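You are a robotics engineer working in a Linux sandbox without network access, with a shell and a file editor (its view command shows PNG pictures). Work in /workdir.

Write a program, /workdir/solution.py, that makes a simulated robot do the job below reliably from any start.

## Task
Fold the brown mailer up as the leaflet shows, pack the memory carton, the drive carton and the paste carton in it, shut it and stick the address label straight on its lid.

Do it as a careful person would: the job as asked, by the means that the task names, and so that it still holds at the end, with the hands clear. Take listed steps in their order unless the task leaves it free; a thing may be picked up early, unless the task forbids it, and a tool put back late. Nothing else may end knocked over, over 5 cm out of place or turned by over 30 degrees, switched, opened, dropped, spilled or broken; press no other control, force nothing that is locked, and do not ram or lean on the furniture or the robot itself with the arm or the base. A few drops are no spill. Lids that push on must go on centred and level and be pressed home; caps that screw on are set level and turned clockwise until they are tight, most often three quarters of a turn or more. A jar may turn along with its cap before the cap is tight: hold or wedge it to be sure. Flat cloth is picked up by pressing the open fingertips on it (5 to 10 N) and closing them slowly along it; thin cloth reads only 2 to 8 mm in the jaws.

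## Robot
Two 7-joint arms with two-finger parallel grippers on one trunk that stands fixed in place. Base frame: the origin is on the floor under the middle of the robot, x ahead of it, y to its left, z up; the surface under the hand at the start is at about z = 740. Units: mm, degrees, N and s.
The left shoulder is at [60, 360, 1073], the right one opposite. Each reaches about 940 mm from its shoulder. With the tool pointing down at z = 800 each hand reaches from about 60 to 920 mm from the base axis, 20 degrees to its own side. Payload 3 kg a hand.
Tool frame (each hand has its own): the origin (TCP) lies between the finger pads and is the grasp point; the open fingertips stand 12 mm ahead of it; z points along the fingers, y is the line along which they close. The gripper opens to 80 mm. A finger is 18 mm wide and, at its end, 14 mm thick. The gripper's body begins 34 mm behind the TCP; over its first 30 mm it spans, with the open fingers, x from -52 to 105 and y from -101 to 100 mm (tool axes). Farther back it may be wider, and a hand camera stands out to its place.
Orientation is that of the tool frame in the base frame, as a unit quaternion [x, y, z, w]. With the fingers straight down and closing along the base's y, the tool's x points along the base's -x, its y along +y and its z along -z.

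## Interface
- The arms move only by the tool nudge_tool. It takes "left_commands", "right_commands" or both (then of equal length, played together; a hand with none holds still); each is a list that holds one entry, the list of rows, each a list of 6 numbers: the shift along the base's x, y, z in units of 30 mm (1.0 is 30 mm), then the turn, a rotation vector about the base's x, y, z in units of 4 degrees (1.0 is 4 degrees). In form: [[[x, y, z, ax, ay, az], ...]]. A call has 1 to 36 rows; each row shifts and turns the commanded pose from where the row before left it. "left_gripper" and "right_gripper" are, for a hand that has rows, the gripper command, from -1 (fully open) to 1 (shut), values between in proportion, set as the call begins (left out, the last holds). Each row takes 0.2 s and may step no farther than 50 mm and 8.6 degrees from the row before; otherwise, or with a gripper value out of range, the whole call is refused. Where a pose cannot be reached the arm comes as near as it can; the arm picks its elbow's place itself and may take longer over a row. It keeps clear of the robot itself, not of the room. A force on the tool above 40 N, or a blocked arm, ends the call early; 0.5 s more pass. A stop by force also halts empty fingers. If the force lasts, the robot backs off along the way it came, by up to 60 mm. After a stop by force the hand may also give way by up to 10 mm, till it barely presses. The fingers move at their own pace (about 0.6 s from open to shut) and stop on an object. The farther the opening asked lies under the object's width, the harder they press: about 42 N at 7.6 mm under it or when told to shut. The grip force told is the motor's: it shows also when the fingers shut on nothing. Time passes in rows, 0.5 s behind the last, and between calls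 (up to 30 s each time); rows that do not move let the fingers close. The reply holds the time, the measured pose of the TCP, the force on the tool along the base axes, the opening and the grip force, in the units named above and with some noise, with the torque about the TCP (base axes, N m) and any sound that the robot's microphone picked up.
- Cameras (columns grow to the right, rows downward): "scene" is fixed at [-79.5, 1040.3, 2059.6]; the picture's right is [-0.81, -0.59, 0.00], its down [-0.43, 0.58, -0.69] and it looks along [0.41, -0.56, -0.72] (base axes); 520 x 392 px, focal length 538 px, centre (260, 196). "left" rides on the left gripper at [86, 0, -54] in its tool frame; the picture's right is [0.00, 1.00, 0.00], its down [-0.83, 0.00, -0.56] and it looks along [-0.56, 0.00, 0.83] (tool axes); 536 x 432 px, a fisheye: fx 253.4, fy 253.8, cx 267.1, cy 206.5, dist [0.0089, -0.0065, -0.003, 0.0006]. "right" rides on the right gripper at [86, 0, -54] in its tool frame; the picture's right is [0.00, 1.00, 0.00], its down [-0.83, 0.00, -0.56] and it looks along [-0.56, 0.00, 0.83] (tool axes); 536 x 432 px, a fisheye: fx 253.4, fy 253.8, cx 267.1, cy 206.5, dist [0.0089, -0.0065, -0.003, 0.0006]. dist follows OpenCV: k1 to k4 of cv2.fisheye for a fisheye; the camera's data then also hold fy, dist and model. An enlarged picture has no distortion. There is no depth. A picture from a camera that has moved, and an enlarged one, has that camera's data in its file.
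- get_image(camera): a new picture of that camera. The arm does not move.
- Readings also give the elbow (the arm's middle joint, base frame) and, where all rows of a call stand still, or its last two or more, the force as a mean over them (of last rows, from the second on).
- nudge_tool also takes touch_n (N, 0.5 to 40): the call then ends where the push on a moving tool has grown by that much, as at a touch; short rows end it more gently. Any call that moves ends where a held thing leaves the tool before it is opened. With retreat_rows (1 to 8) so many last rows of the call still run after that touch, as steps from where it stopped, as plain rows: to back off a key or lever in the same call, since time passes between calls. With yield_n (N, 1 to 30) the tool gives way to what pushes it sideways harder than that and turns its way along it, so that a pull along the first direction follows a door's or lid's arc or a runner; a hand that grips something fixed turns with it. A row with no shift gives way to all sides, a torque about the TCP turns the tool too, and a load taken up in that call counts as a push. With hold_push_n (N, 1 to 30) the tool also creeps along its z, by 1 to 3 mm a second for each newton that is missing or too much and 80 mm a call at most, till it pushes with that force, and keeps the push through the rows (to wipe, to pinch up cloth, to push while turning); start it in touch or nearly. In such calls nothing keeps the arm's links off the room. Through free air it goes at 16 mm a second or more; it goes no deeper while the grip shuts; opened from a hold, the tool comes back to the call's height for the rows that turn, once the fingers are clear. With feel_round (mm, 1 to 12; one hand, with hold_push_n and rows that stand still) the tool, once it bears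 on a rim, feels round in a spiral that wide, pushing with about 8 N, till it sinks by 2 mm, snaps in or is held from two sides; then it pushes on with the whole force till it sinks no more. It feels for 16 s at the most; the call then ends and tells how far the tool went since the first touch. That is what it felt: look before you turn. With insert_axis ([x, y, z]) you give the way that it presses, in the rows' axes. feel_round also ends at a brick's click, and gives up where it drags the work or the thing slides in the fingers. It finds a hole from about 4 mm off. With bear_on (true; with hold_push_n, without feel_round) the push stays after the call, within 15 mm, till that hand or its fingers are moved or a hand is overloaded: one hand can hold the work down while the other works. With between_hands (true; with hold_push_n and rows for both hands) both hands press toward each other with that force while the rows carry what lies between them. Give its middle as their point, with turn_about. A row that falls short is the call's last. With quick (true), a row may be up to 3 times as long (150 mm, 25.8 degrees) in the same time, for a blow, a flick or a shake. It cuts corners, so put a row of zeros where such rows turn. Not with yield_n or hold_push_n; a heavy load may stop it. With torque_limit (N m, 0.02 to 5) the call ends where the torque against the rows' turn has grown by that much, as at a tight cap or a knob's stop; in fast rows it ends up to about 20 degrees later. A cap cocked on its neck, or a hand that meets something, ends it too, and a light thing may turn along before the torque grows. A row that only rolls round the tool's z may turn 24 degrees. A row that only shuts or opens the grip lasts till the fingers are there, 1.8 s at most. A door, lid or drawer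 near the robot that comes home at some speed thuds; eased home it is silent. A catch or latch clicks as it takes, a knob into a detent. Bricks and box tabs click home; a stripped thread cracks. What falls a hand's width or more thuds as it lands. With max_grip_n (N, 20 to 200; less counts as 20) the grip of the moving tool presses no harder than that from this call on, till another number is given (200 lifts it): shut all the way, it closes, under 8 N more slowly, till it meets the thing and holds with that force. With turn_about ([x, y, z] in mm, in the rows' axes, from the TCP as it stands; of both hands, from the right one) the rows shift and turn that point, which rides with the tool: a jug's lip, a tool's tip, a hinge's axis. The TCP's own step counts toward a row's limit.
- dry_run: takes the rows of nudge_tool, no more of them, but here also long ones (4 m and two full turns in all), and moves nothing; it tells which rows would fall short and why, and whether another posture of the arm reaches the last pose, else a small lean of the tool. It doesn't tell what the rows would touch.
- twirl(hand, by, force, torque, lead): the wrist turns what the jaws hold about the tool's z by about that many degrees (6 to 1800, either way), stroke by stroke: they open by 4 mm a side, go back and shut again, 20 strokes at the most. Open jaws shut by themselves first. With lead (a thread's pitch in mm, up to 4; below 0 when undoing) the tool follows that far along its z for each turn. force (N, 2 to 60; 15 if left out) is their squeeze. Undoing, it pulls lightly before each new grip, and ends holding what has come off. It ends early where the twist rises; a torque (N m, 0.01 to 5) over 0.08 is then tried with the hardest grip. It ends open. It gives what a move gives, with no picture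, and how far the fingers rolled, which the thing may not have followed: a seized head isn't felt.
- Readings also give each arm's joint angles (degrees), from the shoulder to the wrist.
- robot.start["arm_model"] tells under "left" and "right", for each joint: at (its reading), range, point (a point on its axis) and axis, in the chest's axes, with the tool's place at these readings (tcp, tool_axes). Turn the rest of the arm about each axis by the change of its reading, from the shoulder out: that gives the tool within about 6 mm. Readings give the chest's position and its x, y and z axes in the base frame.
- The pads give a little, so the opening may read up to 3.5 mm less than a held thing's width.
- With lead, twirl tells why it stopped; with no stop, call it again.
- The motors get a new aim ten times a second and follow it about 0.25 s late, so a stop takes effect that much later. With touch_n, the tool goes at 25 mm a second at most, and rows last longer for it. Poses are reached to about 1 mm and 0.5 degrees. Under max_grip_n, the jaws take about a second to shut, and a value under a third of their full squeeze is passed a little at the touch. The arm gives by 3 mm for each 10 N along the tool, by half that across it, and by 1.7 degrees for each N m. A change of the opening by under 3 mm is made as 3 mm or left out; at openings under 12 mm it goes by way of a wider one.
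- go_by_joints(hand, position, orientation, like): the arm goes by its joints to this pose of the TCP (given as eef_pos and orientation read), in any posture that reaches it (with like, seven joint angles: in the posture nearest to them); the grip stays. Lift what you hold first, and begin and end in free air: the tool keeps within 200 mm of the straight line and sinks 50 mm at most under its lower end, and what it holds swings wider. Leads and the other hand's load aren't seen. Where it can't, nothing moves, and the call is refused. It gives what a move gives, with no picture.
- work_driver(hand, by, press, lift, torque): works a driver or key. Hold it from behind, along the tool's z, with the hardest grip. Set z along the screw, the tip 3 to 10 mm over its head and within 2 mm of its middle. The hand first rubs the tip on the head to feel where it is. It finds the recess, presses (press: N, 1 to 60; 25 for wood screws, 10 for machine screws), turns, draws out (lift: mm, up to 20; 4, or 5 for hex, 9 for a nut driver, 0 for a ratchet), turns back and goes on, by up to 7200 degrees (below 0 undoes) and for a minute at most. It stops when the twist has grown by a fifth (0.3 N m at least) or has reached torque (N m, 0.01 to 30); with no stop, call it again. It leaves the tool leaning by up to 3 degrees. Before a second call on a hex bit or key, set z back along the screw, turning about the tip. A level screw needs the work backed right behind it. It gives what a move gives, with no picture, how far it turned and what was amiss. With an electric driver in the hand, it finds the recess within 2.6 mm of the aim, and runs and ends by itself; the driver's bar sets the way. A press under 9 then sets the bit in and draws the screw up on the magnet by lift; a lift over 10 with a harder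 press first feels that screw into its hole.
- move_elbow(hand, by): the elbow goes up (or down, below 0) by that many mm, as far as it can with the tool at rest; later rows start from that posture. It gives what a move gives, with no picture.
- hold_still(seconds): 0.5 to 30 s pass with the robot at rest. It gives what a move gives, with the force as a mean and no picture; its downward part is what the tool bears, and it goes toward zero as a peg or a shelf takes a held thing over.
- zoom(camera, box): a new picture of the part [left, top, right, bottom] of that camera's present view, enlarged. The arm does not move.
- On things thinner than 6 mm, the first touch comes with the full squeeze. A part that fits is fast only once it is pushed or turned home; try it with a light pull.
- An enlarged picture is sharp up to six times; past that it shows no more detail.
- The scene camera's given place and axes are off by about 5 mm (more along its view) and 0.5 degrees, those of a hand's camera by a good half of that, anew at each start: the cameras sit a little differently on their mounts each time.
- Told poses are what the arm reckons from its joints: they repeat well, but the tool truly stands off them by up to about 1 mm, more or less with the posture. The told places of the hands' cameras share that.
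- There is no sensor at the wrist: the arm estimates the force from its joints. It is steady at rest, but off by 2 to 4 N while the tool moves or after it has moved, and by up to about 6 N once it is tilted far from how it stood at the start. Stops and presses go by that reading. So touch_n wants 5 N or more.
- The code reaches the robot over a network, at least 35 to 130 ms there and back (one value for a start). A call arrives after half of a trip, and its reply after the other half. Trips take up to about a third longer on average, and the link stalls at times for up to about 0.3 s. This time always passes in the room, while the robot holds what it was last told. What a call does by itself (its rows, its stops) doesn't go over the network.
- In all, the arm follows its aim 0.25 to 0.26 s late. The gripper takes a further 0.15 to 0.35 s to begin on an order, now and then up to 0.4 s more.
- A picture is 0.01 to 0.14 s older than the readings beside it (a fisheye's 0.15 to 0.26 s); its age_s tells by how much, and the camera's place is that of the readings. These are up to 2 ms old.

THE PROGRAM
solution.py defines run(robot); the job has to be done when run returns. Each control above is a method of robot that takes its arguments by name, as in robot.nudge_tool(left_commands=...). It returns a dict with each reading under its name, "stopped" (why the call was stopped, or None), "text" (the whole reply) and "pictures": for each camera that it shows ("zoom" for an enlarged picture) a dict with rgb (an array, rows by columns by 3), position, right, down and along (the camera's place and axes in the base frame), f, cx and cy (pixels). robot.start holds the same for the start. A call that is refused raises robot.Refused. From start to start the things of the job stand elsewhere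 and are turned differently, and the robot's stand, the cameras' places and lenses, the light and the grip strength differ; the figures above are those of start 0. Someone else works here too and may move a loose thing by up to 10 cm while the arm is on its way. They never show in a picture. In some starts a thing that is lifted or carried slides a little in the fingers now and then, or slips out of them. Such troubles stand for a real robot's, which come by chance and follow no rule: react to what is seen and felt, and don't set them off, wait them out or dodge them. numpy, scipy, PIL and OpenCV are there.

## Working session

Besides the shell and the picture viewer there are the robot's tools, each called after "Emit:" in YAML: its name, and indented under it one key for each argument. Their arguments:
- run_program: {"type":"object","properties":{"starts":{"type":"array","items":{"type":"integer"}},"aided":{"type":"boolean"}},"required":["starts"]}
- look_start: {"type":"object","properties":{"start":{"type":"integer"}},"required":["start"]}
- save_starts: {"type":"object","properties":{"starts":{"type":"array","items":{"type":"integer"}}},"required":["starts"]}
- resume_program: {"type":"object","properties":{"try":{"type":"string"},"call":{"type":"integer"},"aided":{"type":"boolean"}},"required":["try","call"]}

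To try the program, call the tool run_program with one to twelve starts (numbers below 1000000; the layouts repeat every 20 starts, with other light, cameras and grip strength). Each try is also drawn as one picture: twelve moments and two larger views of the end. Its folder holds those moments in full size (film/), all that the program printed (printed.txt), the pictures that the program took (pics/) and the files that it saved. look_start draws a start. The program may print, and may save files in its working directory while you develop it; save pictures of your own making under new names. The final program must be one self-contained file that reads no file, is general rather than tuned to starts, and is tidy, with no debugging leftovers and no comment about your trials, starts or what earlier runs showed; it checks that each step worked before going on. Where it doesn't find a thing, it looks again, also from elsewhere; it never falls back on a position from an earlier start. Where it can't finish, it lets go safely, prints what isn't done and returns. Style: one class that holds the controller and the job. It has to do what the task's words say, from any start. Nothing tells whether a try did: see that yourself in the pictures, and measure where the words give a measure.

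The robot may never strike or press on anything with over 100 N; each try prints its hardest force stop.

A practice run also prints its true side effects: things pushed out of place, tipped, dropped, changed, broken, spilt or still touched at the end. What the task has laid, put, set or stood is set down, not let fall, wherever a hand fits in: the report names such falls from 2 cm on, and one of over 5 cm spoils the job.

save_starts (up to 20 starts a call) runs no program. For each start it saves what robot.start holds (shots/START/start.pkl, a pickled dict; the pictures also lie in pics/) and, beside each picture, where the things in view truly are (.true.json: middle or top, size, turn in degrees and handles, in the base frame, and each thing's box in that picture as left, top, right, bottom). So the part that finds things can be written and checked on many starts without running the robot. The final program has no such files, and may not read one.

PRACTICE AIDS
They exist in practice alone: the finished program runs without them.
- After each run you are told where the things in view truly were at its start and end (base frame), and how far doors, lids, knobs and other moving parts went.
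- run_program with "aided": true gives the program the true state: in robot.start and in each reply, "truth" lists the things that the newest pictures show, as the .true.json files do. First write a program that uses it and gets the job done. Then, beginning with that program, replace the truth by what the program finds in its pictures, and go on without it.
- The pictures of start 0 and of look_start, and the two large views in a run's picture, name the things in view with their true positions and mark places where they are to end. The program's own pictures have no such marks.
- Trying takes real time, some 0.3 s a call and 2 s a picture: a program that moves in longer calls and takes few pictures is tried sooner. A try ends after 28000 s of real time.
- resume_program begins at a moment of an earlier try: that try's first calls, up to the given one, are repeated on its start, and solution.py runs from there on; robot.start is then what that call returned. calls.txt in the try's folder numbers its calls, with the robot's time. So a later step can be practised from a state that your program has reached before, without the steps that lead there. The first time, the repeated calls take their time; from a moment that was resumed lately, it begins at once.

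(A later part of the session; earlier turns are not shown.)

```bash
cd /workdir && sed -n 420,800p src/d_job.py
```

```text
                self.play({hand: [shifted(self.aim[hand], Z * max(1010 - self.aim[hand][0][2], 0))]}, 48)
                self.play({hand: self.winding(hand, (vec(min(x, 750), y, z), downward(180, -15)))}, 48, 8.5, {hand: 80})
            views = views[-1:] + [self.picture(hand)]
            found, score = find(views, place, 320 if x else 115)
            if score > 0.5:
                return found
        raise RuntimeError('a thing is not found')

    def carton_pose(self, name, place):
        """The grip on the upper half of a carton; far from the shoulder the hand leans."""
        outward = place[:2] - RIGHT_SHOULDER
        lean = np.interp(np.linalg.norm(outward), (REACH, REACH + 80), (0, 20))
        rotation = turn(vec(*polar(bearing(outward) - 90), 0), lean) @ downward(wrap(2 * (place[2] + 110)) / 2 - 110, 5)
        return vec(*place[:2], TABLE + CARTONS[name][0][2] - 8) - TIP * rotation[:, 2], rotation

    def round_lid(self, pose, height, grip=None):
        """Hops to a pose on the right of the mailer, by way of the lane that is clear of the upright lid."""
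        start, end = self.local(self.aim[RIGHT][0]), self.local(pose[0])
        if self.folds['back'] > 25 and min(start[0], end[0]) < 160 and max(start[0], end[0]) > 0:
            for (u, v, _), rotation in ((start, self.aim[RIGHT][1]), (end, pose[1])):
                if v > -265:
                    self.hop(RIGHT, (self.placed(vec(u, -265, height + TIP), self.place), rotation), height, grip)
        self.hop(RIGHT, pose, height, grip)

    def pick(self, name):
        width = CARTONS[name][0][1]

        def find(views, guess, span):
            return self.find_carton(views, name, guess, span)

        for _ in range(4):
            before = self.cartons[name]
            self.round_lid(shifted(self.carton_pose(name, before), 70 * Z), 78, width + 22)
            self.cartons[name] = self.seek(RIGHT, find, before)
            if np.linalg.norm(self.carton_pose(name, self.cartons[name])[0] + 70 * Z - self.aim[RIGHT][0]) < 15:
                break
        pose = self.carton_pose(name, self.cartons[name])
        self.move(RIGHT, self.winding(RIGHT, shifted(pose, 22 * Z)), grip=width + 22)
        self.move(RIGHT, [pose], 8, touch_n=20)
        self.grip(RIGHT, 0, 3, max_grip_n=20)
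        if abs(self.opening(RIGHT) - width + 1) > 3.5:
            raise RuntimeError(f'the {name} carton is not in the jaws')
        self.carried = name

    def set_down(self, pose):
        self.move(RIGHT, [shifted(pose, 12 * Z)], 20)
        self.play({RIGHT: [pose]}, 5, touch_n=8)
        opening = CARTONS[self.carried][0][1] + 5
        self.carried = None
        self.grip(RIGHT, opening, max_grip_n=200)
        self.shift(RIGHT, 70 * Z, 30)

    def park(self, name, place):
        """Puts a carton where it is out of the way."""
        self.pick(name)
        (position, rotation), before = self.aim[RIGHT], self.cartons[name]
        camera = bearing(rotation[:, 0])
        change = wrap(2 * (camera + place[2] - before[2] + 110)) / 2 - 110 - camera
        pose = self.placed(position - vec(*before[:2], TABLE), (*place[:2], change)), turn(Z, change) @ rotation
        self.hop(RIGHT, shifted(pose, 30 * Z), 36)
        self.set_down(pose)
        self.cartons[name] = self.seek(RIGHT, lambda views, guess, span: self.find_carton(views, name, guess, span), place)
        if np.linalg.norm(self.cartons[name][:2] - place[:2]) > 15:
            raise RuntimeError(f'the {name} carton is not where it was put')

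    def packed(self, name, view):
        """Whether the carton's colour shows through the opening of the box."""
        spots = np.stack(np.meshgrid(np.arange(-50, 51, 4.0), np.arange(-86, 87, 4.0), [19.0]), -1).reshape(-1, 3)
        pixels = self.project(view, self.placed(spots, self.place))
        return 16 * (self.sample(view[name], pixels) * self.sample(view['seen'], pixels, 0) > 0.5).sum() > 400

    def pack(self, name):
        _, v, roll = CARTONS[name]
        rotation = turn(X, roll) @ downward(180, 5)
        if self.holder:
            self.release()
        self.move(LEFT, [self.tcp((40, 260, 230), downward(90, 45))], 40, 8)
        self.rest(RIGHT)
        self.pick(name)
        self.round_lid(self.tcp((-25, -265, 50), rotation), 36)
        self.move(RIGHT, [self.tcp((-25, -260, 112), rotation)], 35)
        self.look(LEFT, RIGHT)
        self.move(RIGHT, [self.tcp((-25, -260, 112), rotation), self.tcp((-25, v, 112), rotation)], 35)
        if self.look(RIGHT) > 12:
            raise RuntimeError('the mailer has moved')
        self.move(RIGHT, [self.tcp((-4, v, 112), rotation), self.tip((-1, v, 85), rotation)], 20)
        self.set_down(self.tip((-1, v, 27.5), rotation))
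        self.move(RIGHT, [self.tcp((-25, v, 125), downward(180, 5))], 30)
        inside = self.packed(name, self.picture(RIGHT))
        self.move(RIGHT, [self.tcp((-25, -265, 125), downward(180, 5))], 48)
        if not inside:
            raise RuntimeError(f'the {name} carton is not in the box')

    # ---- Shutting ----

    def fold_wing(self, side):
        """One hand holds the upright lid by the top of its tuck flap, near the wing that the other one folds."""
        hand, other, name = HAND[side], HAND[-side], f'{HAND[side]} wing'

        def top(height):
            return self.tcp(LID_HINGE + (0, side * 35, height), downward(-side * 90))

        self.rest(other)
        self.rest(hand, FROM_SIDE)
        self.hover(other, lambda: top(225), 280, 60)
        self.move(other, [top(160)], 20)
        self.clamp(other, 'tuck flap')
        self.hold(other, 'tuck')
        self.move(hand, [self.wing_pose(side, 0, 150, 12), self.wing_pose(side, 0, 90, 12)], 45, 8.5, 0)
        self.move(hand, [self.wing_pose(side, 0, gap=12)] + [self.wing_pose(side, angle) for angle in range(0, 91, 15)], 20)
        self.move(hand, [self.wing_pose(side, angle) for angle in range(104, 161, 14)], 12)
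        self.wait(2)
        self.move(hand, [self.wing_pose(side, angle) for angle in (140, 120, 100, 85)] + [self.wing_pose(side, 85, gap=50)])
        self.folds[name] = 88
        self.move(hand, [self.wing_pose(side, 85, gap=90)], 40)
        self.release()
        self.look(LEFT, RIGHT, folds=[name])
        if self.folds[name] < 65:
            raise RuntimeError(f'the {name} is not folded')

    def fork_lid(self):
        """The right hand bends the tuck flap over, and the left one takes lid and flap between its open fingers."""
        self.hop(LEFT, self.tuck_pose(75, 70), 270, 64)
        self.move(RIGHT, [self.tuck_grip(0, 70)], 30, grip=40)
        self.move(RIGHT, [self.tuck_grip(0)], 20)
        self.clamp(RIGHT, 'tuck flap')
        self.press_down(RIGHT, 6)
        self.move(RIGHT, [self.tuck_grip(tuck, sink=0.5) for tuck in np.linspace(0, 75, 9)], 12)
        self.move(LEFT, [self.tuck_pose(75, 15)], 20)
        self.move(LEFT, [self.tuck_pose(75, 1)], 6)
        self.grip(RIGHT, 13, 3)
        self.aim[RIGHT] = self.pose(RIGHT)
        self.shift(RIGHT, -75 * self.aim[RIGHT][1][:, 2], 20)
        self.move(LEFT, [self.tuck_pose(tuck) for tuck in (82, 88, 95, 102)] + [self.fork_pose(0, 64)], 6)
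        self.move(RIGHT, [self.tcp((0, -230, 170), downward(-90, 60))], 40, 8.5, 80)

    def shut_lid(self):
        self.fork_lid()
        self.move(LEFT, [self.fork_pose(lid, 64) for lid in range(8, 41, 8)], 10, 4)
        for opening in (54, 48, 42):
            self.move(LEFT, [self.fork_pose(42, opening)] * 3, grip=opening)
            self.move(LEFT, [self.fork_pose(lid, opening) for lid in (48, 54, 59, 63)], 8, 4)
            if self.force(LEFT)[2] < 11:
                break
            self.move(LEFT, [self.fork_pose(lid, opening) for lid in (54, 42)], 8, 4)
        else:
            raise RuntimeError('the tuck flap does not go in')
        self.move(LEFT, [self.fork_pose(63.5, 67), self.fork_pose(64, 80), self.fork_pose(64, 80)], grip=80)
        self.move(LEFT, [self.fork_pose(lid, 80, np.interp(lid, (64, 85), (FORK_LEAN - 64, 0))) for lid in (69, 74, 80, 85, 88)], 4)
        self.shift(LEFT, 40 * Z, 25)
        self.folds.update(lid=84, tuck=95)
        self.look(RIGHT, folds=['lid'])
        if self.folds['lid'] < 70:
            raise RuntimeError('the tuck flap is not in the box')
        self.move(LEFT, [self.tcp((-32, 0, 120), downward(90))], grip=0)
        self.move(LEFT, [self.tcp((-32, 0, 88), downward(90))], 8)
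        self.press_down(LEFT, 15)
        self.move(LEFT, [shifted(self.pose(LEFT), 80 * Z)])
        self.folds.update(lid=91, tuck=88)
        self.away(LEFT)
        self.look(LEFT, RIGHT, folds=['lid'])
        if self.folds['lid'] < 85:
            raise RuntimeError('the lid is not shut')

    # ---- Label ----

    @staticmethod
    def slanted(heading, tip, pitch):
        """The jaws open up and down and point along the heading, down by the pitch."""
        rotation = turn(Z, heading) @ frame(rising(-pitch), -Y)
        return tip - TIP * rotation[:, 2], rotation

    def take_label(self):
        def find(views, guess, span):
            return self.find_label(views, guess, (span, span, 60 if span < 200 else 175))

        def pose(forward, up):
            return self.slanted(self.label[2], self.placed(vec(forward - 42.5, 0, LABEL_HEIGHT + up), self.label), 40)

        for _ in range(4):
            before = self.label
            self.hop(LEFT, (self.placed(vec(0, 0, LABEL_HEIGHT + 110), before), downward(before[2] + 180)), 170, 80)
            self.label = self.seek(LEFT, find, before)
            if self.distance(before, self.label) < 15:
                break
        flip = 1 if self.label[2] < 0 else -1
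        self.swing(LEFT, pose(-50, 130), [0, 25, 0, 135, 125 * flip, 30, 20 * flip - 90])
        self.move(LEFT, [pose(-25, 12)], grip=50)
        self.move(LEFT, [pose(17.5, 12)], 10)
        self.grip(LEFT, 0, 5)
        self.move(LEFT, [pose(20, 25), pose(28, 50), pose(34, 70)], 6)
        self.move(LEFT, [pose(10, 140)])
        self.carried = 'label'

    def label_pose(self, end, middle, up=0, slip=(0, 0, 0)):
        """The left hand's pose when the label's free third and its middle third slope by so much.

        The slip tells how the label sits in the jaws: shifted to the camera's side, farther out, and turned.
        """
        u, z = vec(42.5, 70.4 + up) + polar(180 - end, 28.3) + polar(180 - middle, 28.3) + polar(180 - LABEL_PITCH, 21.5)
        position, rotation = self.slanted(self.place[2], self.placed(vec(u, LABEL_V, z), self.place), LABEL_PITCH)
        turned = rotation @ turn(Y, -slip[2])
        return position + TIP * rotation[:, 2] - turned @ (slip[0], 0, slip[1] + TIP), turned

    def label_slip(self):
        """Measures with the right camera how the label sits in the left jaws."""
        position, rotation = self.pose(LEFT)
        face = self.outline([(x, 0, z) for z, x in oblong(-7, 78, -30, 30)], 3)

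        def shape(values, view):
            hanging = face @ (turn(Y, values[2]) @ turn(X, values[3])).T + (values[0], 0, values[1] + TIP)
            return [hanging @ rotation.T + position]

        view = self.picture(RIGHT)
        view['seen'] = view['round']
        values, agree, _ = max((self.fit([view], 'light', shape, (0, 0, skew, 0), (6, 6, 10, 6)) for skew in (0, -12, 12)), key=lambda fit: fit[1])
        if agree < 0.4:
            self.carried = None
            raise RuntimeError('the label is not in the jaws')
        return values[:3]

    def dab_pose(self, u, up, lean):
        rotation = downward(0, lean)
        return self.tip(vec(u, LABEL_V, 70.2 + up) - (9 if lean else 0) * rotation[:, 0], rotation)

    def stick_label(self):
        """Lays the label's free end on the lid, holds it there while the jaws let go, and presses it all down."""
        if not self.carried:
            self.take_label()
        self.move(RIGHT, [self.tcp((0, -330, 200), downward(-90, 45))], 40, 8.5)
        self.swing(LEFT, self.label_pose(LABEL_PITCH, LABEL_PITCH, 110), [45, 19, -8, 140, -110, 22, -120])
        self.look(RIGHT)
        self.move(LEFT, [self.label_pose(LABEL_PITCH + 5, LABEL_PITCH + 3, 25)], 20)
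        self.move(RIGHT, [self.tcp((170, -230, 190), downward(-17, 20)), self.tcp((170, LABEL_V, 190), downward(0, 20))], 40, 8.5, 80)
        self.look(RIGHT)
        slip = self.label_slip()
        self.move(LEFT, [self.label_pose(LABEL_PITCH + 5, LABEL_PITCH + 3, up, slip) for up in (15, 0)]
                  + [self.label_pose(LABEL_PITCH * (1 - share), LABEL_PITCH * (1 - share / 1.5), 0, slip) for share in np.linspace(0, 1, 6)], 5)
        self.move(LEFT, [self.label_pose(0, 8, 0, slip), self.label_pose(0, 0, 0, slip)], 3)
        self.move(RIGHT, [self.dab_pose(70, 45, 50), self.dab_pose(30, 14, 50), self.dab_pose(8, 3, 50)], 15, grip=0)
        self.press_down(RIGHT, 12, 7)
        self.carried = None
        upper = self.aim[LEFT][1][:, 1] * np.sign(self.aim[LEFT][1][2, 1])
        self.move(LEFT, [shifted(self.aim[LEFT], upper * rise) for rise in (3, 7, 7)], grip=14)
        self.shift(LEFT, self.along(-21 * X), 2)
        self.shift(LEFT, self.along(vec(-30, 0, 10)), 6)
        self.shift(LEFT, self.along(vec(0, 200, 60)), 40)
        self.move(RIGHT, [shifted(self.pose(RIGHT), 30 * Z), self.dab_pose(30, 40, 0)], spin=8)
        for u in (30, 1, -28):
            self.move(RIGHT, [self.dab_pose(u, 20, 0), self.dab_pose(u, 2, 0)], 8)
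            self.press_down(RIGHT, 10, 6)
            self.aim[RIGHT] = self.pose(RIGHT)
            self.shift(RIGHT, 20 * Z)
        self.shift(RIGHT, 110 * Z)

    def check_label(self):
        face = self.outline([(*p, 70.7) for p in oblong(-42.5, 42.5, -30, 30)], 3)
        self.look(RIGHT)
        values, agree, _ = self.fit([self.picture(RIGHT)], 'light', lambda values, view: [self.placed(face, values)],
                                    (*self.placed(vec(0, LABEL_V, 0), self.place)[:2], self.place[2]), (8, 8, 8))
        if agree < 0.6 or abs(wrap(values[2] - self.place[2])) > 5:
            raise RuntimeError('the label is not seen straight on the lid')

    # ---- The job ----

    def view_from(self, centre, x, y, z, camera, lean=0):
        """Views from both hands, which stand on either side of a point."""
        self.play({hand: self.winding(hand, (vec(centre[0] + x, centre[1] + side * y, z), downward(side * camera, lean)))
                   for side, hand in HAND.items()}, 48, 8.5, dict.fromkeys(SIDE, 80))
        return [self.picture(hand) for hand in SIDE]

    def survey(self):
        """Finds the blank, the cartons, the label and the free part of the table."""
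        for x, z in ((480, 1080), (620, 1080), (380, 1050)):
            views = self.view_from((0, 0), x, 200, z, 180, -15)
            place, score = self.find_mailer(views, (500, 50, 0), (260, 330, 175))
            if score > 0.5:
                views += self.view_from(place, 50, 170, 990, 90) + self.view_from(place, 130, 150, 960, 45)
                self.place, agree = self.calibrate(views, place)
                if agree > 0.55:
                    break
        else:
            raise RuntimeError('the mailer is not found')
        self.label, score = self.find_label(views[0::2], (620, self.place[1] + 300, 0), (280, 300, 60))
        if score < 0.5:
            self.label = self.seek(LEFT, lambda views, guess, span: self.find_label(views, guess, (span, span, 175)), self.label)
        self.rest(LEFT)
        for name in CARTONS:
            place, score = self.find_carton(views[1::2], name, (540, self.place[1] - 230, 0), 330)
            self.cartons[name] = place if score > 0.5 else \
                self.seek(RIGHT, lambda views, guess, span: self.find_carton(views, name, guess, span), place)
        self.map_table(views)

    def let_go(self, keep_lid=False):
        """Puts down a carton, opens the jaws and takes the hands up and aside."""
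        if self.carried in CARTONS and self.opening(RIGHT) > 10:
            self.aim[RIGHT] = self.pose(RIGHT)
            self.round_lid(shifted(self.carton_pose(self.carried, self.cartons[self.carried]), 30 * Z), 100)
            self.set_down(self.carton_pose(self.carried, self.cartons[self.carried]))
        if self.carried in CARTONS:
            self.carried = None
        if not (keep_lid and self.held_by in ('lid', 'tuck') and 1.2 < self.opening(self.holder) < 7):
            self.holder = self.held_by = None
        free = [hand for hand in SIDE if hand != self.holder and not (hand == LEFT and self.carried)]
        for hand in free:
            self.aim[hand] = self.pose(hand)
            self.play({hand: [self.aim[hand]] * 3}, grips={hand: min(self.opening(hand) + 26, 80)}, max_grip_n=200)
            self.play({hand: [shifted(self.pose(hand), -80 * self.aim[hand][1][:, 2])]})
        if self.place is not None:
            for hand in free:
                self.away(hand, 270)
        return free

    def attempt(self, what, step, *arguments, folds=(), tries=3):
        """Does a step; when it fails, steps back, looks at the folds that it concerns and tries again."""
        for left in reversed(range(tries)):
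            try:
                return step(*arguments)
            except RuntimeError as error:
                if not left:
                    raise RuntimeError(f'{what}: {error}') from None
                print(f'Trying again to {what}: {error}')
            free = self.let_go(keep_lid=True)
            if self.place is not None:
                self.look(*free, folds=folds)

    def make_room(self):
        route, parks, _ = self.plan()
        for name, place in parks.items():
            self.rest(RIGHT)
            self.attempt(f'move the {name} carton aside', self.park, name, place)
        self.work_place = route
        self.rest(RIGHT)

    def steps(self):
        yield 'find the things', self.survey, (), ()
        yield 'make room', self.make_room, (), ()
        yield 'raise the front wall', self.raise_front, (), ['front']
        yield 'slide the blank to where there is room', lambda: self.carry_blank(self.work_place), (), ['front']
        for side, name in HAND.items():
            yield f'fold the {name} front ear', self.fold_front_ear, (side,), [f'{name} front ear']
        for side, name in HAND.items():
            yield f'fold the {name} back ear', self.fold_back_ear, (side,), [f'{name} back ear']
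        yield 'raise the back wall', self.raise_back, (), ['back', 'right wing']
        for side, name in HAND.items():
            yield f'fold the {name} wall', self.fold_wall, (side,), [f'{name} outer', f'{name} inner']
        for name in CARTONS:
            yield f'pack the {name} carton', self.pack, (name,), ()
        for side, name in HAND.items():
            yield f'fold the {name} wing', self.fold_wing, (side,), [f'{name} wing']
        yield 'shut the lid', self.shut_lid, (), ['lid', 'tuck']
        yield 'stick the label on', self.stick_label, (), ()
        yield 'check the label', self.check_label, (), ()

    def work(self):
        steps = list(self.steps())
        for index, (what, step, arguments, folds) in enumerate(steps):
            try:
                self.attempt(what, step, *arguments, folds=folds)
            except RuntimeError as error:
                print(f'Gave up: {error}. Not done: ' + '; '.join(entry[0] for entry in steps[index:]) + '.')
                try:
                    self.let_go()
                except RuntimeError as error:
                    print(f'The hands could not be cleared: {error}')
                return
        print('The mailer is folded, packed, shut and labelled.')


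def run(robot):
    MailerJob(robot).work()
```

```bash
cd /workdir && cat src/c_plan.py src/overlay.py src/build.sh
```

```text
    # ---- Room to work ----

    @staticmethod
    def zone(polygons):
        """Distance to a set of polygons in the mailer's frame, below zero inside, on a raster of 2 mm."""
        free = np.ones((600, 600), np.uint8)
        for polygon in polygons:
            cv2.fillPoly(free, [np.round(np.array(polygon) / 2 + 300).astype(np.int32)], 0)
        return 2 * (ndimage.distance_transform_edt(free) - ndimage.distance_transform_edt(1 - free))

    @staticmethod
    def gaps(zone, points, places):
        """Distances from base-frame points to a zone, with the mailer at each of the places."""
        offsets = (points[:, 0] - places[..., :1]) + 1j * (points[:, 1] - places[..., 1:2])
        local = offsets * np.exp(-1j * np.radians(places[..., 2:]))
        return zone[tuple(np.clip(part / 2 + 300.5, 0, 599).astype(int) for part in (local.imag, local.real))]

    def route(self, goals, bulge):
        """Places that the blank passes on its way to each goal."""
        shares = np.linspace(0, 1, 13)[1:, None]
        change = goals[..., None, :] - self.place
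        change[..., 2] = wrap(change[..., 2])
        return self.place + shares * change + np.sin(np.pi * shares) * vec(*bulge, 0)

    def plan(self):
        """Chooses where to fold the blank, its way there, and new places for cartons that are in the way."""
        blank, hands, fingers, lid = (self.zone(polygons) for polygons in (BLANK, BLANK + HANDS, BLANK + FINGERS, BESIDE_BOX))
        goals = np.stack(np.meshgrid(np.arange(400, 601, 10.0), np.arange(-160, 261, 10.0), np.arange(-20, 31, 5.0)), -1).reshape(-1, 3)
        feeder = self.feeder_rim()

        def lack(gap, wanted):
            return np.maximum(wanted - gap, 0) / 5

        costs = (((goals - WORK_PLACE) / (40, 110, 15)) ** 2).sum(1)
        costs += lack(self.gaps(hands, feeder, goals).min(1), 18) ** 2 + lack(self.gaps(hands, self.back, goals).min(1), 5) ** 2
        for corner in oblong(-40, 30, -240, 240) + oblong(-90, 30, -100, 100):
            spots = goals[:, :2] + polar(goals[:, 2], *corner).T
            costs += lack(spots[:, 0] - self.near_edge, 0) ** 2 + lack(spots[:, 1] - self.right_edge, 15) ** 2
        goals, costs = goals[np.argsort(costs)[:1500]], np.sort(costs)[:1500]
        in_way = {name: (self.gaps(fingers, self.carton_rim(name, place), goals).min(1) < 7)
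                  | (self.gaps(lid, place[None], goals)[:, 0] < 0)
                  | (np.linalg.norm(place[:2] - RIGHT_SHOULDER) > REACH + 15) for name, place in self.cartons.items()}
        options = []
        for bulge in [(0, 0)] + [polar(angle, size) for size in (35, 70, 110) for angle in range(0, 360, 45)]:
            routes = self.route(goals, bulge)
            total = costs + np.hypot(*bulge) / 40 + lack(routes[..., 0].min(1) - self.near_edge, 35) ** 2
            for points, wanted in ((feeder, 8), (self.back, 0)):
                wanted = min(wanted, self.gaps(blank, points, self.place).min())
                total += lack(self.gaps(blank, points, routes).min((1, 2)), wanted) ** 2
            moved = {name: in_way[name] | (self.gaps(blank, self.carton_rim(name, place), routes).min((1, 2)) < 5)
                     for name, place in self.cartons.items()}
            total += 1.5 * sum(moved.values())
            options += [(total[k], routes[k], [name for name in moved if moved[name][k]]) for k in np.argsort(total)[:300]]
        options.sort(key=lambda option: option[0])
        for cost, route, names in options[:1] + options[1:40:3] + options[40:3000:25]:
            places = dict(self.cartons)
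            for name in names:
                places[name] = self.parking(name, places, route, blank, fingers, lid)
                if places[name] is None:
                    break
            else:
                return route, {name: places[name] for name in names}, cost
        raise RuntimeError('there is no room to fold the mailer')

    def parking(self, name, places, route, blank, fingers, lid):
        """The nearest place where a carton is out of the way and easy to pick up again, or None."""
        spots = GRID[::2, ::2].reshape(-1, 3)
        reach = np.linalg.norm(spots[:, :2] - RIGHT_SHOULDER, axis=1)
        keep = (reach > 260) & (reach < REACH - 10) & (self.gaps(lid, spots, route[-1]) > 8) & (self.gaps(fingers, spots, route[-1]) > 20)
        keep &= ((spots - vec(*route[-1, :2], TABLE)) @ turn(Z, route[-1, 2]))[:, 1] < -120
        keep &= spots[:, 0] < np.interp(spots[:, 1], self.back[:, 1], ndimage.minimum_filter1d(self.back[:, 0], 21)) - 70
        spots, best = spots[keep & (spots[:, 0] > self.near_edge) & (spots[:, 1] > self.right_edge)], (np.inf, None)
        for heading in range(0, 180, 30):
            rims, rooms = (spots[:, None] + self.carton_rim(name, (0, 0, heading), room) * (1, 1, 0) for room in (0, 22))

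            def gap(zone, where, points=rims):
                return self.gaps(zone, points.reshape(-1, 3), where).reshape(len(where), *points.shape[:2]).min((0, 2))

            free = (rims[..., 0].min(1) > self.near_edge + 5) & (rims[..., 1].min(1) > self.right_edge + 5)
            free &= (gap(fingers, route[-1:]) > 12) & (gap(blank, np.vstack([self.place, route])) > 12)
            for other, place in places.items():
                if other != name:
                    length, width, _ = CARTONS[other][0]
                    local = abs((rooms - vec(*place[:2], TABLE)) @ turn(Z, place[2]))
                    free &= np.maximum(local[..., 0] - length / 2, local[..., 1] - width / 2).min(1) > 14
            costs = np.linalg.norm(spots[:, :2] - places[name][:2], axis=1) + abs(wrap(2 * (heading - places[name][2]))) / 6
            if free.any() and costs[free].min() < best[0]:
                best = costs[free].min(), vec(*spots[free][costs[free].argmin(), :2], heading)
        return best[1]


import pickle, sys, time, traceback
from PIL import Image
np.set_printoptions(precision=1, suppress=True, linewidth=200)
TRUE = {'front': 'front wall', 'back': 'back wall', 'lid': 'lid', 'tuck': 'tuck flap'}
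for _n in HAND.values():
    TRUE.update({f'{_n} front ear': f'{_n} front ear', f'{_n} back ear': f'{_n} back ear', f'{_n} wing': f'{_n} lid wing',
                 f'{_n} outer': f'{_n} outer wall', f'{_n} top': f'{_n} wall top', f'{_n} inner': f'{_n} inner wall'})
KEEP = ('mounts', 'place', 'folds', 'holder', 'held_by', 'anchor', 'cartons', 'carried', 'label', 'near_edge', 'right_edge', 'back', 'work_place', 'aim', 'slip')


class Done(BaseException):
    pass


class Dev(MailerJob):
    override, first, last, state, keep_pictures = False, None, None, None, True

    def __init__(s, robot):
        s.T, s.now, s.n, s.out, s.meta, s.notes = {}, [], 0, open('log.txt', 'w'), [], []
        super().__init__(robot)
        s.truth(robot.start)
        if s.state:
            s.n, state = s.state
            for k, v in state.items(): setattr(s, k, v)

    def log(s, *a):
        print(f"[{s.n}] t{s.reading['time']:.0f}", *a, file=s.out, flush=True)

    def note(s, *a):
        s.log('**', *a); s.notes.append(f'[{s.n}]' + ' '.join(map(str, a))[:90])

    def truth(s, r):
        t = r.get('truth')
        if t:
            t = t['things'] if isinstance(t, dict) else t
            s.now = [x['name'].replace('brown mailer ', '') for x in t]
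            s.T.update(zip(s.now, t))

    def true_place(s):
        m = s.T.get('brown mailer')
        return vec(*m['centre'][:2], wrap(m['yaw'] + 90)) if m and 'brown mailer' in s.now else None

    def angles(s):
        ab = lambda n: ''.join(w[0] for w in n.split()).upper()
        p = s.true_place()
        return ' '.join(f"{ab(n)}={s.T[n]['now']:.0f}" for n in sorted(s.now) if 'now' in s.T[n] and abs(s.T[n]['now']) > 1.6) + \
            ('' if p is None or s.place is None else f" |err {s.place - p} t{s.T['brown mailer']['tilt']}")

    def call(s, control, **a):
        s.n += 1
        where = '/'.join(f.name for f in traceback.extract_stack()[:-1] if f.name not in ('play', 'move', 'call', 'run', 'work', 'attempt', 'shift', '<module>', '<lambda>', '<listcomp>'))
        r = super().call(control, **a); s.truth(r)
        hands = [h for h in SIDE if h + '_commands' in a or a.get('hand') == h]
        if hands:
            f = lambda v, n=0: ','.join(f'{x:.{n}f}' for x in v)
            loc = (lambda p: p) if s.place is None else s.local
            extra = ' / '.join(l for l in r['text'].split('\n') if 'heard' in l or 'short by' in l or 'leant' in l)[:200]
            s.log('/'.join(where.split('/')[-3:]), *[f"{h[0]}({f(loc(s.pose(h)[0]), 1)}) F({f(s.force(h) @ turn(Z, 0 if s.place is None else s.place[2]))}) w{s.opening(h):.0f} j{f(s.reading[h + '_joint angles'])} e{f(s.reading[h + '_elbow'])}" for h in hands], s.angles(), extra)
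            if r['stopped'] and 'as was asked' not in r['stopped']: s.note('STOP', where.split('/')[-1], r['stopped'][11:75])
            elif 'short by' in extra: s.note('SHORT', '/'.join(where.split('/')[-2:]), extra[:60])
        return r

    def develop(s, hand, picture):
        if s.keep_pictures:
            Image.fromarray(np.asarray(picture['rgb']).astype(np.uint8)).save(f'v{s.n:03d}.png')
            s.meta.append(dict(n=s.n, hand=hand, picture={k: v for k, v in picture.items() if k != 'rgb'}, by=[f.name for f in traceback.extract_stack()[-7:-2]],
                               reading={k: v for k, v in s.reading.items() if k.startswith(('left', 'right'))}, place=s.place, folds=dict(s.folds),
                               mounts=dict(s.mounts), truth=dict(s.T), now=list(s.now)))
        return super().develop(hand, picture)

    def overlap(s, views, place):
        s.iou = super().overlap(views, place); s.ious.append(round(float(s.iou), 2))
        return s.iou

    def look(s, *hands, folds=()):
        s.ious, before, nominal = [], s.place, dict(s.folds)
        try: moved = super().look(*hands, folds=folds)
        except RuntimeError:
            s.note('UNSEEN', s.ious)
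            if not s.override: raise
            moved = 0
        p = s.true_place()
        s.log('LOOK', hands, s.ious, f'moved {moved:.1f}', '' if p is None else f'err {s.place - p}', *[f"{n} {s.folds[n]:.0f}/{s.T.get(TRUE[n], {}).get('now', -99):.0f}" for n in folds])
        if p is not None and s.distance(s.place, p) > 6.5:
            s.note('PLACE', s.place - p)
            if s.override:
                s.place = p; moved = s.distance(before, p)
                if s.holder: s.hold(s.holder, s.held_by)
        for n in folds:
            if TRUE[n] in s.now and abs(s.T[TRUE[n]]['now'] - s.folds[n]) > 12:
                s.note('FOLD', n, f"{s.folds[n]:.0f}/{s.T[TRUE[n]]['now']:.0f}")
                if s.override: s.folds[n] = s.T[TRUE[n]]['now']
            elif TRUE[n] not in s.now and s.override: s.folds[n] = nominal[n]
        return moved

    def find_carton(s, views, name, guess, span):
        p, score = super().find_carton(views, name, guess, span); t = s.T.get(name + ' carton')
        s.log('CARTON', name, p, f'{score:.2f}', t and (p - vec(*t['centre'][:2], t['yaw']), t['tilt']))
        return p, score

    def find_label(s, views, guess, span):
        p, score = super().find_label(views, guess, span); t = s.T.get('address label')
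        s.log('LABEL', p, f'{score:.2f}', t and p - vec(*t['centre'][:2], t['yaw'] + 90))
        return p, score

    def plan(s):
        r = super().plan(); s.log('PLAN', s.place, '->', r[0][-1], r[1], r[2], s.near_edge, s.right_edge)
        return r

    def label_slip(s):
        try: slip = super().label_slip()
        except RuntimeError:
            s.note('NOLABEL')
            if not s.override: raise
            slip = np.zeros(3); s.carried = 'label'
        s.log('SLIP', slip, s.T.get('address label'))
        return slip

    def attempt(s, what, step, *a, **k):
        if s.first:
            if not what.startswith(s.first): return
            s.first = None
        pickle.dump((s.n, {k: getattr(s, k) for k in KEEP if hasattr(s, k)}), open(f'state{s.n:03d}.pkl', 'wb'))
        s.log('=====', what)
        if s.last and what.startswith(s.last): raise Done
        def logged(*a):
            try: return step(*a)
            except RuntimeError as e: s.note('FAIL', what, e); raise
        return super().attempt(what, logged, *a, **k)


def run(robot):
    job = Dev(robot)
    out, sys.stdout = sys.stdout, job.out
    try: job.work()
    except Done: pass
    except Exception: job.note('CRASH'); traceback.print_exc(file=job.out)
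    finally:
        sys.stdout = out; job.log('END', job.angles()); pickle.dump(job.meta, open('meta.pkl', 'wb'))
        print(job.n, 'calls,', len(job.notes), 'notes')
#!/bin/bash
# build.sh            -> final program in /workdir/final.py
# build.sh dev 'code' -> solution.py with the logging overlay
cd /workdir/src; cat a_head.py b_see.py c_plan.py d_job.py > ../final.py
if [ "$1" = dev ]; then (cat ../final.py overlay.py; echo "$2") > ../solution.py; fi
python -m pyflakes ../final.py 2>/dev/null; wc -l ../final.py
```

```bash
cd /workdir && cat src/b_see.py
```

```text
    # ---- Pictures ----

    def develop(self, hand, picture):
        """A picture with its colour maps, its camera's data and the parts that the robot hides."""
        rgb = np.asarray(picture['rgb'], np.float32)
        white = np.median(rgb[-22:-4, 200:336].reshape(-1, 3), axis=0)
        view = {key: picture[key] for key in ('f', 'fy', 'cx', 'cy', 'dist')}
        view.update(hand=hand, at=vec(*picture['position']),
                    axes=np.column_stack([picture[key] for key in ('right', 'down', 'along')]))
        logs = np.log(cv2.GaussianBlur(rgb * (white.mean() / white), (0, 0), 0.7) + 10)
        patch = logs[20:290:3, 110:430:3].reshape(-1, 3)
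        greys = patch[np.ptp(patch, axis=1) < 0.16]
        if len(greys) > 500:
            logs -= np.median(greys - greys.mean(1, keepdims=True), axis=0)
        red, green, blue = logs.transpose(2, 0, 1)
        view['logs'] = logs
        view['card'] = ramp(red - blue, 0.06, 0.42) * ramp(green - blue - 0.5 * (red - green), -0.02, 0.06) \
            * ramp(red - green, -0.06, 0.02)
        view['memory'] = ramp(green - np.maximum(red, blue), 0.08, 0.24)
        view['drive'] = ramp(np.minimum(blue - green, (blue - red) / 2), 0.04, 0.18)
        view['paste'] = ramp(red - green - 1.5 * np.maximum(green - blue, 0), 0.05, 0.22)
        for name in CARTONS:
            view[name] = np.maximum(view[name], ndimage.binary_erosion(ndimage.binary_fill_holes(view[name] > 0.5)))
        view['light'] = ramp(np.exp(logs.mean(2) - np.median(patch)), 0.45, 1.55)
        hidden = np.ones(red.shape, np.uint8)
        cv2.circle(hidden, (int(view['cx']), int(view['cy'])), 262, 0, -1)
        hidden[[0, 1, -2, -1]] = hidden[:, [0, 1, -2, -1]] = 1
        view['round'] = 1 - hidden.astype(np.float32)
        for owner in HAND.values():
            balls = self.balls(self.pose(owner), self.opening(owner))
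            if owner == hand:
                balls = balls[balls[:, 3] < 45][:-1]
            else:
                arm = np.linspace(balls[-2, :3], self.reading[owner + '_elbow'], 8)
                balls = np.vstack([balls, np.column_stack([arm, np.full(8, 85)])])
            spots = self.project(view, balls[:, :3])
            sizes = np.arcsin(np.minimum(balls[:, 3] / np.linalg.norm(balls[:, :3] - view['at'], axis=1), 1))
            for spot, size in zip(spots, sizes):
                cv2.circle(hidden, (int(spot[0]), int(spot[1])), int(1.05 * view['f'] * size + 2), 1, -1)
        view['seen'] = 1 - hidden.astype(np.float32)
        return view

    @staticmethod
    def balls(pose, opening):
        """Balls (x, y, z, radius) that cover a hand: fingers, body, wrist and, last, the camera."""
        parts = [(0, s * (opening / 2 + 7 + 12 * t), 5 - 38 * t, 13 + 5 * t) for s in (1, -1) for t in np.linspace(0, 1, 4)]
        parts += [(0, y, -67, 44) for y in np.linspace(-68, 68, 5)]
        parts += [(0, 0, -118, 70), (0, 0, -165, 62), (0, 0, -215, 62), (88, 0, -54, 25)]
        parts = np.array(parts, float)
        return np.column_stack([parts[:, :3] @ pose[1].T + pose[0], parts[:, 3]])

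    def project(self, view, points):
        """Pixels of base-frame points in a fisheye view, allowing for how the camera sits on its mount."""
        mount = self.mounts[view['hand']]
        local = ((points - view['at']) @ view['axes'] - mount[:3]) @ turn(mount[3:], 1)
        radius = np.hypot(local[..., 0], local[..., 1]) + 1e-9
        angle = np.arctan2(radius, local[..., 2])
        bent = angle * np.polyval([*view['dist'][::-1], 1], np.minimum(angle, 1.4) ** 2) / radius
        return np.stack([view['cx'] - 0.5 + view['f'] * bent * local[..., 0],
                         view['cy'] - 0.5 + view['fy'] * bent * local[..., 1]], axis=-1)

    @staticmethod
    def sample(image, pixels, order=1):
        return ndimage.map_coordinates(image, [pixels[..., 1], pixels[..., 0]], order=order)

    @staticmethod
    def outline(corners, step=4.0):
        """Points along a closed polygon."""
        corners = np.array(corners, float)
        return np.vstack([np.linspace(a, b, int(np.linalg.norm(b - a) / step) + 1, endpoint=False)
                          for a, b in zip(corners, np.roll(corners, -1, axis=0))])

    @staticmethod
    def spread(faces, step):
        """Points inside convex faces."""
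        points = np.vstack([face.mean(0) + share * (face - face.mean(0)) for face in faces for share in (0.3, 0.6, 0.88)])
        return points[np.unique(np.round(points / step), axis=0, return_index=True)[1]]

    @staticmethod
    def placed(points, place):
        """Points of a thing that stands on the table at (x, y, heading)."""
        return points @ turn(Z, place[2]).T + vec(place[0], place[1], TABLE)

    def mailer_faces(self, folds, eye=None):
        """Outline of each panel in the mailer's frame: the face that shows from the eye, else the middle."""
        moves, faces = {}, {}
        for name, (parent, crease, axis, _) in PANELS.items():
            rotation, shift = moves.get(parent, (np.eye(3), np.zeros(3)))
            if parent:
                bend, pivot = turn(axis, folds.get(name, 0)), vec(*crease, HALF)
                rotation, shift = rotation @ bend, shift + rotation @ (pivot - bend @ pivot)
            moves[name] = rotation, shift
            faces[name] = self.rims[name] @ rotation.T + shift
            if eye is not None:
                faces[name] += HALF * np.sign((eye - faces[name][0]) @ rotation[:, 2]) * rotation[:, 2]
        return faces

    def carton_faces(self, size):
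        """The coloured faces of a carton; a white stripe runs along its top."""
        a, b, height = size[0] / 2, size[1] / 2, size[2]
        foot = oblong(-a, a, -b, b)
        faces = [[(*p, height) for p in oblong(-a, a, -0.2 * b, b)]]
        faces += [[(*p, 0), (*q, 0), (*q, height), (*p, height)] for p, q in zip(foot, foot[1:] + foot[:1])]
        return [self.outline(face, 3) for face in faces]

    def locate(self, views, colour, shape, inside, outside, guess, span, step, tries=4):
        """Looks for a thing within the span (x, y, heading) of the guess.

        The inside points should show the colour and the outside ones should not. Gives its place
        and a score, which is above 0.5 for a good match.
        """
        maps = [(cv2.GaussianBlur(view[colour], (0, 0), 1.5) * 2 - 1) * view['seen'] for view in views]
        points = np.vstack([inside, outside])
        weights = np.r_[np.full(len(inside), 0.5 / len(inside)), np.full(len(outside), -0.5 / len(outside))]

        def ranked(centre, span, step):
            xs, ys, headings = (c + np.arange(-int(s / d), int(s / d) + 1) * d for c, s, d in zip(centre, span, step))
            shifts = np.stack(np.meshgrid(xs, ys, [TABLE], indexing='ij'), axis=-1).reshape(-1, 1, 3)
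            scores = np.array([sum(self.sample(image, self.project(view, points @ turn(Z, heading).T + shifts), 0) @ weights
                                   for view, image in zip(views, maps)) for heading in headings])
            return [(scores[k].max(), vec(*shifts[scores[k].argmax(), 0, :2], wrap(headings[k])))
                    for k in np.argsort(-scores.max(1))]

        step, found = vec(*step), []
        for _, start in ranked(guess, span, step)[:tries]:
            start = ranked(start, step * 1.01, step / 3)[0][1]
            place, agree, _ = self.fit(views, colour, shape, start, (10, 10, 8))
            seen = sum(self.sample(view['seen'], self.project(view, self.placed(points, place)), 0) @ abs(weights) for view in views)
            found.append(((ranked(place, (0, 0, 0), step)[0][0] / max(seen, 0.4) + agree) / 2, place))
        score, place = max(found, key=lambda entry: entry[0])
        return place, score

    def edges(self, view, colour, faces, reach):
        """Where the picture has the edges that belong to the silhouette of the faces.

        Gives the indices of the outline points that found one, their normals and the edges' offsets
        along them, and how many points were looking.
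        """
        rings = [self.project(view, face) for face in faces]
        filled = np.zeros(view['seen'].shape, np.uint8)
        for ring in rings:
            cv2.fillPoly(filled, [np.round(ring * 8).astype(np.int32)], 1, shift=3)
        pixels = np.vstack(rings)
        tangents = np.vstack([np.roll(ring, -1, axis=0) - np.roll(ring, 1, axis=0) for ring in rings])
        normals = tangents[:, ::-1] * (1, -1) / (np.linalg.norm(tangents, axis=1, keepdims=True) + 1e-9)
        ahead, behind = (sum(self.sample(filled, pixels + s * k * normals, 0).astype(int) for k in (2, 4)) for s in (1, -1))
        normals *= np.sign(behind - ahead)[:, None]
        steps = np.arange(-reach - 3, reach + 3.1, 0.5)
        lines = pixels[:, None] + steps[:, None] * normals[:, None]
        index = np.flatnonzero((abs(behind - ahead) == 2) & (self.sample(view['seen'], lines, 0).min(1) > 0))
        slope = -ndimage.gaussian_filter1d(self.sample(view[colour], lines[index]), 2, axis=1, order=1, mode='nearest')
        peak = (slope * np.exp(-0.5 * (steps / reach) ** 2))[:, 5:-5].argmax(1) + 5
        before, top, after = (slope[np.arange(len(index)), peak + k] for k in (-1, 0, 1))
        found = (top > (0.02 if colour == 'light' else 0.04)) & (top > 0.97 * np.maximum(before, after))
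        offsets = steps[peak] + np.clip(0.25 * (after - before) / np.maximum(2 * top - before - after, 1e-6), -0.5, 0.5)
        keep = index[found]
        return keep, normals[keep], (pixels[keep] * normals[keep]).sum(1) + offsets[found], len(index)

    def fit(self, views, colour, shape, guess, slack, reaches=(10, 5, 3, 2)):
        """Fits the values of shape(values, view), a list of faces, to the edges of a colour map.

        The slack tells how far each value may be off. Gives the values, the share of the outline that
        agrees with them, and how uncertain each value remains.
        """
        guess, slack = np.array(guess, float), np.array(slack, float)
        values = guess.copy()
        for reach in reaches:
            matches = [self.edges(view, colour, shape(values, view), reach) for view in views]

            def misses(trial):
                return np.concatenate([(self.project(view, np.vstack(shape(trial, view))[keep]) * normals).sum(1) - aims
                                       for view, (keep, normals, aims, _) in zip(views, matches)])

            miss = misses(values)
            slopes = np.column_stack([(misses(values + nudge) - miss) / 0.05 for nudge in 0.05 * np.eye(len(values))])
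            change = np.zeros(len(values))
            for scale in np.geomspace(reach, reach / 4, 5):
                weights = 0.3 / (1 + ((miss + slopes @ change) / scale) ** 2) ** 2
                normal = slopes.T * weights @ slopes + np.diag(slack ** -2)
                change = -np.linalg.solve(normal, slopes.T * weights @ miss + (values - guess) / slack ** 2)
            values = values + change
        agree = np.count_nonzero(abs(misses(values)) < 1.6) / max(sum(match[3] for match in matches), 25)
        return values, agree, np.sqrt(np.diag(np.linalg.inv(normal)))

    def mailer_shape(self, values, view, folds):
        eye = (view['at'] - vec(values[0], values[1], TABLE)) @ turn(Z, values[2])
        return [self.placed(face, values) for face in self.mailer_faces(folds, eye).values()]

    def calibrate(self, views, place):
        """Finds how both cameras sit on their mounts from views of the flat blank, and the blank's place."""
        def shape(values, view):
            self.mounts = {LEFT: values[3:9], RIGHT: values[9:]}
            return self.mailer_shape(values, view, {})

        values, agree, _ = self.fit(views, 'card', shape, [*place, *np.zeros(12)],
                                    [30, 30, 10] + [3, 3, 3, 0.35, 0.35, 0.35] * 2, (10, 6, 4, 3, 2, 2))
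        return values[:3], agree

    def find_mailer(self, views, guess, span):
        faces = self.mailer_faces(self.folds).values()
        low, high = np.vstack(list(faces)).min(0) - 25, np.vstack(list(faces)).max(0) + 25
        outside = self.outline([(*p, 0) for p in oblong(low[0], high[0], low[1], high[1])], 60)
        return self.locate(views, 'card', lambda values, view: self.mailer_shape(values, view, self.folds),
                           self.spread(faces, 28), outside, guess, span, (24, 24, 10), 2)

    def silhouette(self, view, place, folds):
        filled = np.zeros(view['seen'].shape, np.uint8)
        for face in self.mailer_shape(place, view, folds):
            cv2.fillPoly(filled, [np.round(self.project(view, face) * 8).astype(np.int32)], 1, shift=3)
        return filled

    def overlap(self, views, place):
        """How well the mailer at a place covers the card that the views show near it, from 0 to 1."""
        shared = either = 0
        for view in views:
            filled = self.silhouette(view, place, self.folds)
            near = cv2.dilate(filled, np.ones((31, 31), np.uint8)) * view['seen']
            card = np.maximum(view['card'], filled * np.max([view[name] for name in CARTONS], axis=0)) > 0.4
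            shared += (near * (card & (filled > 0))).sum()
            either += (near * (card | (filled > 0))).sum()
        return shared / max(either, 2000)

    def scan(self, views, names):
        """The angles of the named folds, in coarse steps, at which the mailer's silhouette covers the card best."""
        gains = [(np.minimum(view['card'], 0.8) - 0.4) * view['seen'] for view in views]

        def score(angles):
            folds = {**self.folds, **dict(zip(names, angles))}
            return sum((self.silhouette(view, self.place, folds) * gain).sum() for view, gain in zip(views, gains)) \
                - 0.5 * sum(abs(folds[name] - self.folds[name]) for name in names)

        expected = tuple(self.folds[name] for name in names)
        return dict(zip(names, max([expected, *itertools.product(range(0, 121, 12), repeat=len(names))], key=score)))

    def look(self, *hands, folds=()):
        """Updates the mailer's place and the named folds from new pictures. Gives how far it was from its last place."""
        views, before = [self.picture(hand) for hand in hands], self.place

        def shape(values, view):
            return self.mailer_shape(values, view, {**self.folds, **dict(zip(folds, values[3:]))})

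        self.place = self.fit(views, 'card', lambda values, view: shape(values[:3], view), before, (6, 6, 3))[0]
        if self.overlap(views, self.place) < 0.8:
            self.place = max(self.place, self.find_mailer(views, before, (125, 125, 40))[0], key=lambda place: self.overlap(views, place))
        if folds:
            self.folds.update(self.scan(views, folds))
            values = self.fit(views, 'card', shape, [*self.place, *(self.folds[name] for name in folds)], [4, 4, 2] + [8] * len(folds))[0]
            self.place = values[:3]
            self.folds.update(zip(folds, values[3:]))
        if self.overlap(views, self.place) < 0.65:
            self.place = before
            raise RuntimeError('the mailer is not seen')
        if self.holder:
            self.hold(self.holder, self.held_by)
        return self.distance(before, self.place)

    @staticmethod
    def distance(place, other):
        return np.hypot(*(place - other)[:2]) + 1.5 * abs(wrap(place[2] - other[2]))

    def find_carton(self, views, name, guess, span):
        length, width, height = CARTONS[name][0]
        faces = self.carton_faces(CARTONS[name][0])
        outside = self.outline([(*p, height / 2) for p in oblong(-length / 2 - 14, length / 2 + 14, -width / 2 - 14, width / 2 + 14)], 14)
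        return self.locate(views, name, lambda values, view: [self.placed(face, values) for face in faces],
                           self.spread(faces, 11), outside, guess, (span, span, 170), (12, 12, 20))

    def find_label(self, views, guess, span):
        """The label lies on the black feeder; its heading runs from its free end toward the feeder."""
        face = self.outline([(*p, LABEL_HEIGHT) for p in oblong(-42.5, 42.5, -30, 30)], 3)
        dark = [(u, v, LABEL_HEIGHT) for u in range(-2, 95, 12) for v in range(-48, 49, 12) if abs(v) > 38 or u > 50]
        return self.locate(views, 'light', lambda values, view: [self.placed(face, values)],
                           self.spread([face], 11), dark, guess, span, (14, 14, 14), 6)

    def map_table(self, views):
        """Finds the table's near and right edges and where the bare table ends at the back."""
        ring = self.placed(self.outline([(*p, 0) for p in oblong(-100, 270, -200, 200)], 10), self.place)
        votes = np.zeros(GRID.shape[:2])
        for view in views:
            logs = cv2.GaussianBlur(view['logs'], (0, 0), 1.2)
            slope = np.hypot(*(cv2.Sobel(logs, cv2.CV_32F, 1 - k, k) / 8 for k in (0, 1))).max(2)
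            smooth = (slope < 0.015) & (view['seen'] > 0) & (view['card'] < 0.3)
            patches, _ = ndimage.label(ndimage.binary_opening(smooth, iterations=2))
            hits = np.bincount(self.sample(patches, self.project(view, ring), 0), minlength=patches.max() + 1)
            hits[0] = 0
            bare = ndimage.binary_dilation((hits >= 4)[patches], iterations=3)
            pixels = self.project(view, GRID)
            votes += self.sample(view['seen'], pixels, 0) * (3.0 * self.sample(bare, pixels, 0) - 2)
        bare = ndimage.binary_opening(votes > 0, iterations=2)
        things = np.vstack([self.carton_rim(name, place) for name, place in self.cartons.items()]
                           + [self.placed(self.rims['floor'], self.place)])
        self.near_edge, self.right_edge = (self.table_edge(views, things.min(0), axis) for axis in (0, 1))
        things = np.vstack([things, self.feeder_rim(), *(self.placed(rim, self.place) for rim in self.rims.values())])
        bare[tuple(np.clip((things - GRID[0, 0])[:, :2] // CELL, 0, np.subtract(bare.shape, 1)).astype(int).T)] = True
        ends = ndimage.grey_closing(np.where(bare, GRID[..., 0], 0).max(0), 30)
        self.back = np.column_stack([ends, GRID[0, :, 1:]])[ends > things[:, 0].mean()][::2]

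    def table_edge(self, views, corner, axis):
        """The first straight edge that crosses an axis, going down that axis from a point on the table."""
        down, across = np.eye(3)[axis], np.eye(3)[1 - axis]
        lines = vec(*corner[:2], TABLE) - np.arange(-5, 200, 2.5)[:, None, None] * down + np.linspace(0, 550, 60)[:, None] * across
        marks = counts = 0
        for view in views:
            inner, outer = (self.project(view, lines + k * down) for k in (5, -5))
            seen = self.sample(view['seen'], inner, 0) * self.sample(view['seen'], outer, 0) * (self.sample(view['card'], inner, 0) < 0.3)
            contrast = np.max([abs(self.sample(logs, inner) - self.sample(logs, outer)) for logs in view['logs'].transpose(2, 0, 1)], axis=0)
            marks, counts = marks + (seen * ramp(contrast, 0.02, 0.08)).sum(1), counts + seen.sum(1)
        return lines[np.argmax(marks / np.maximum(counts, 30) > 0.6), 0, axis] - 5

    def carton_rim(self, name, place, room=0):
        length, width, _ = CARTONS[name][0]
        return self.placed(self.outline([(*p, 0) for p in oblong(-length / 2, length / 2, -width / 2 - room, width / 2 + room)], 12), place)

    def feeder_rim(self):
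        half = [(-43, 30), (-19, 30), (-19, 60), (100, 60)]
        return self.placed(self.outline([(*p, 0) for p in half + mirrored(half, 1, -1)[::-1]], 12), self.label)
```

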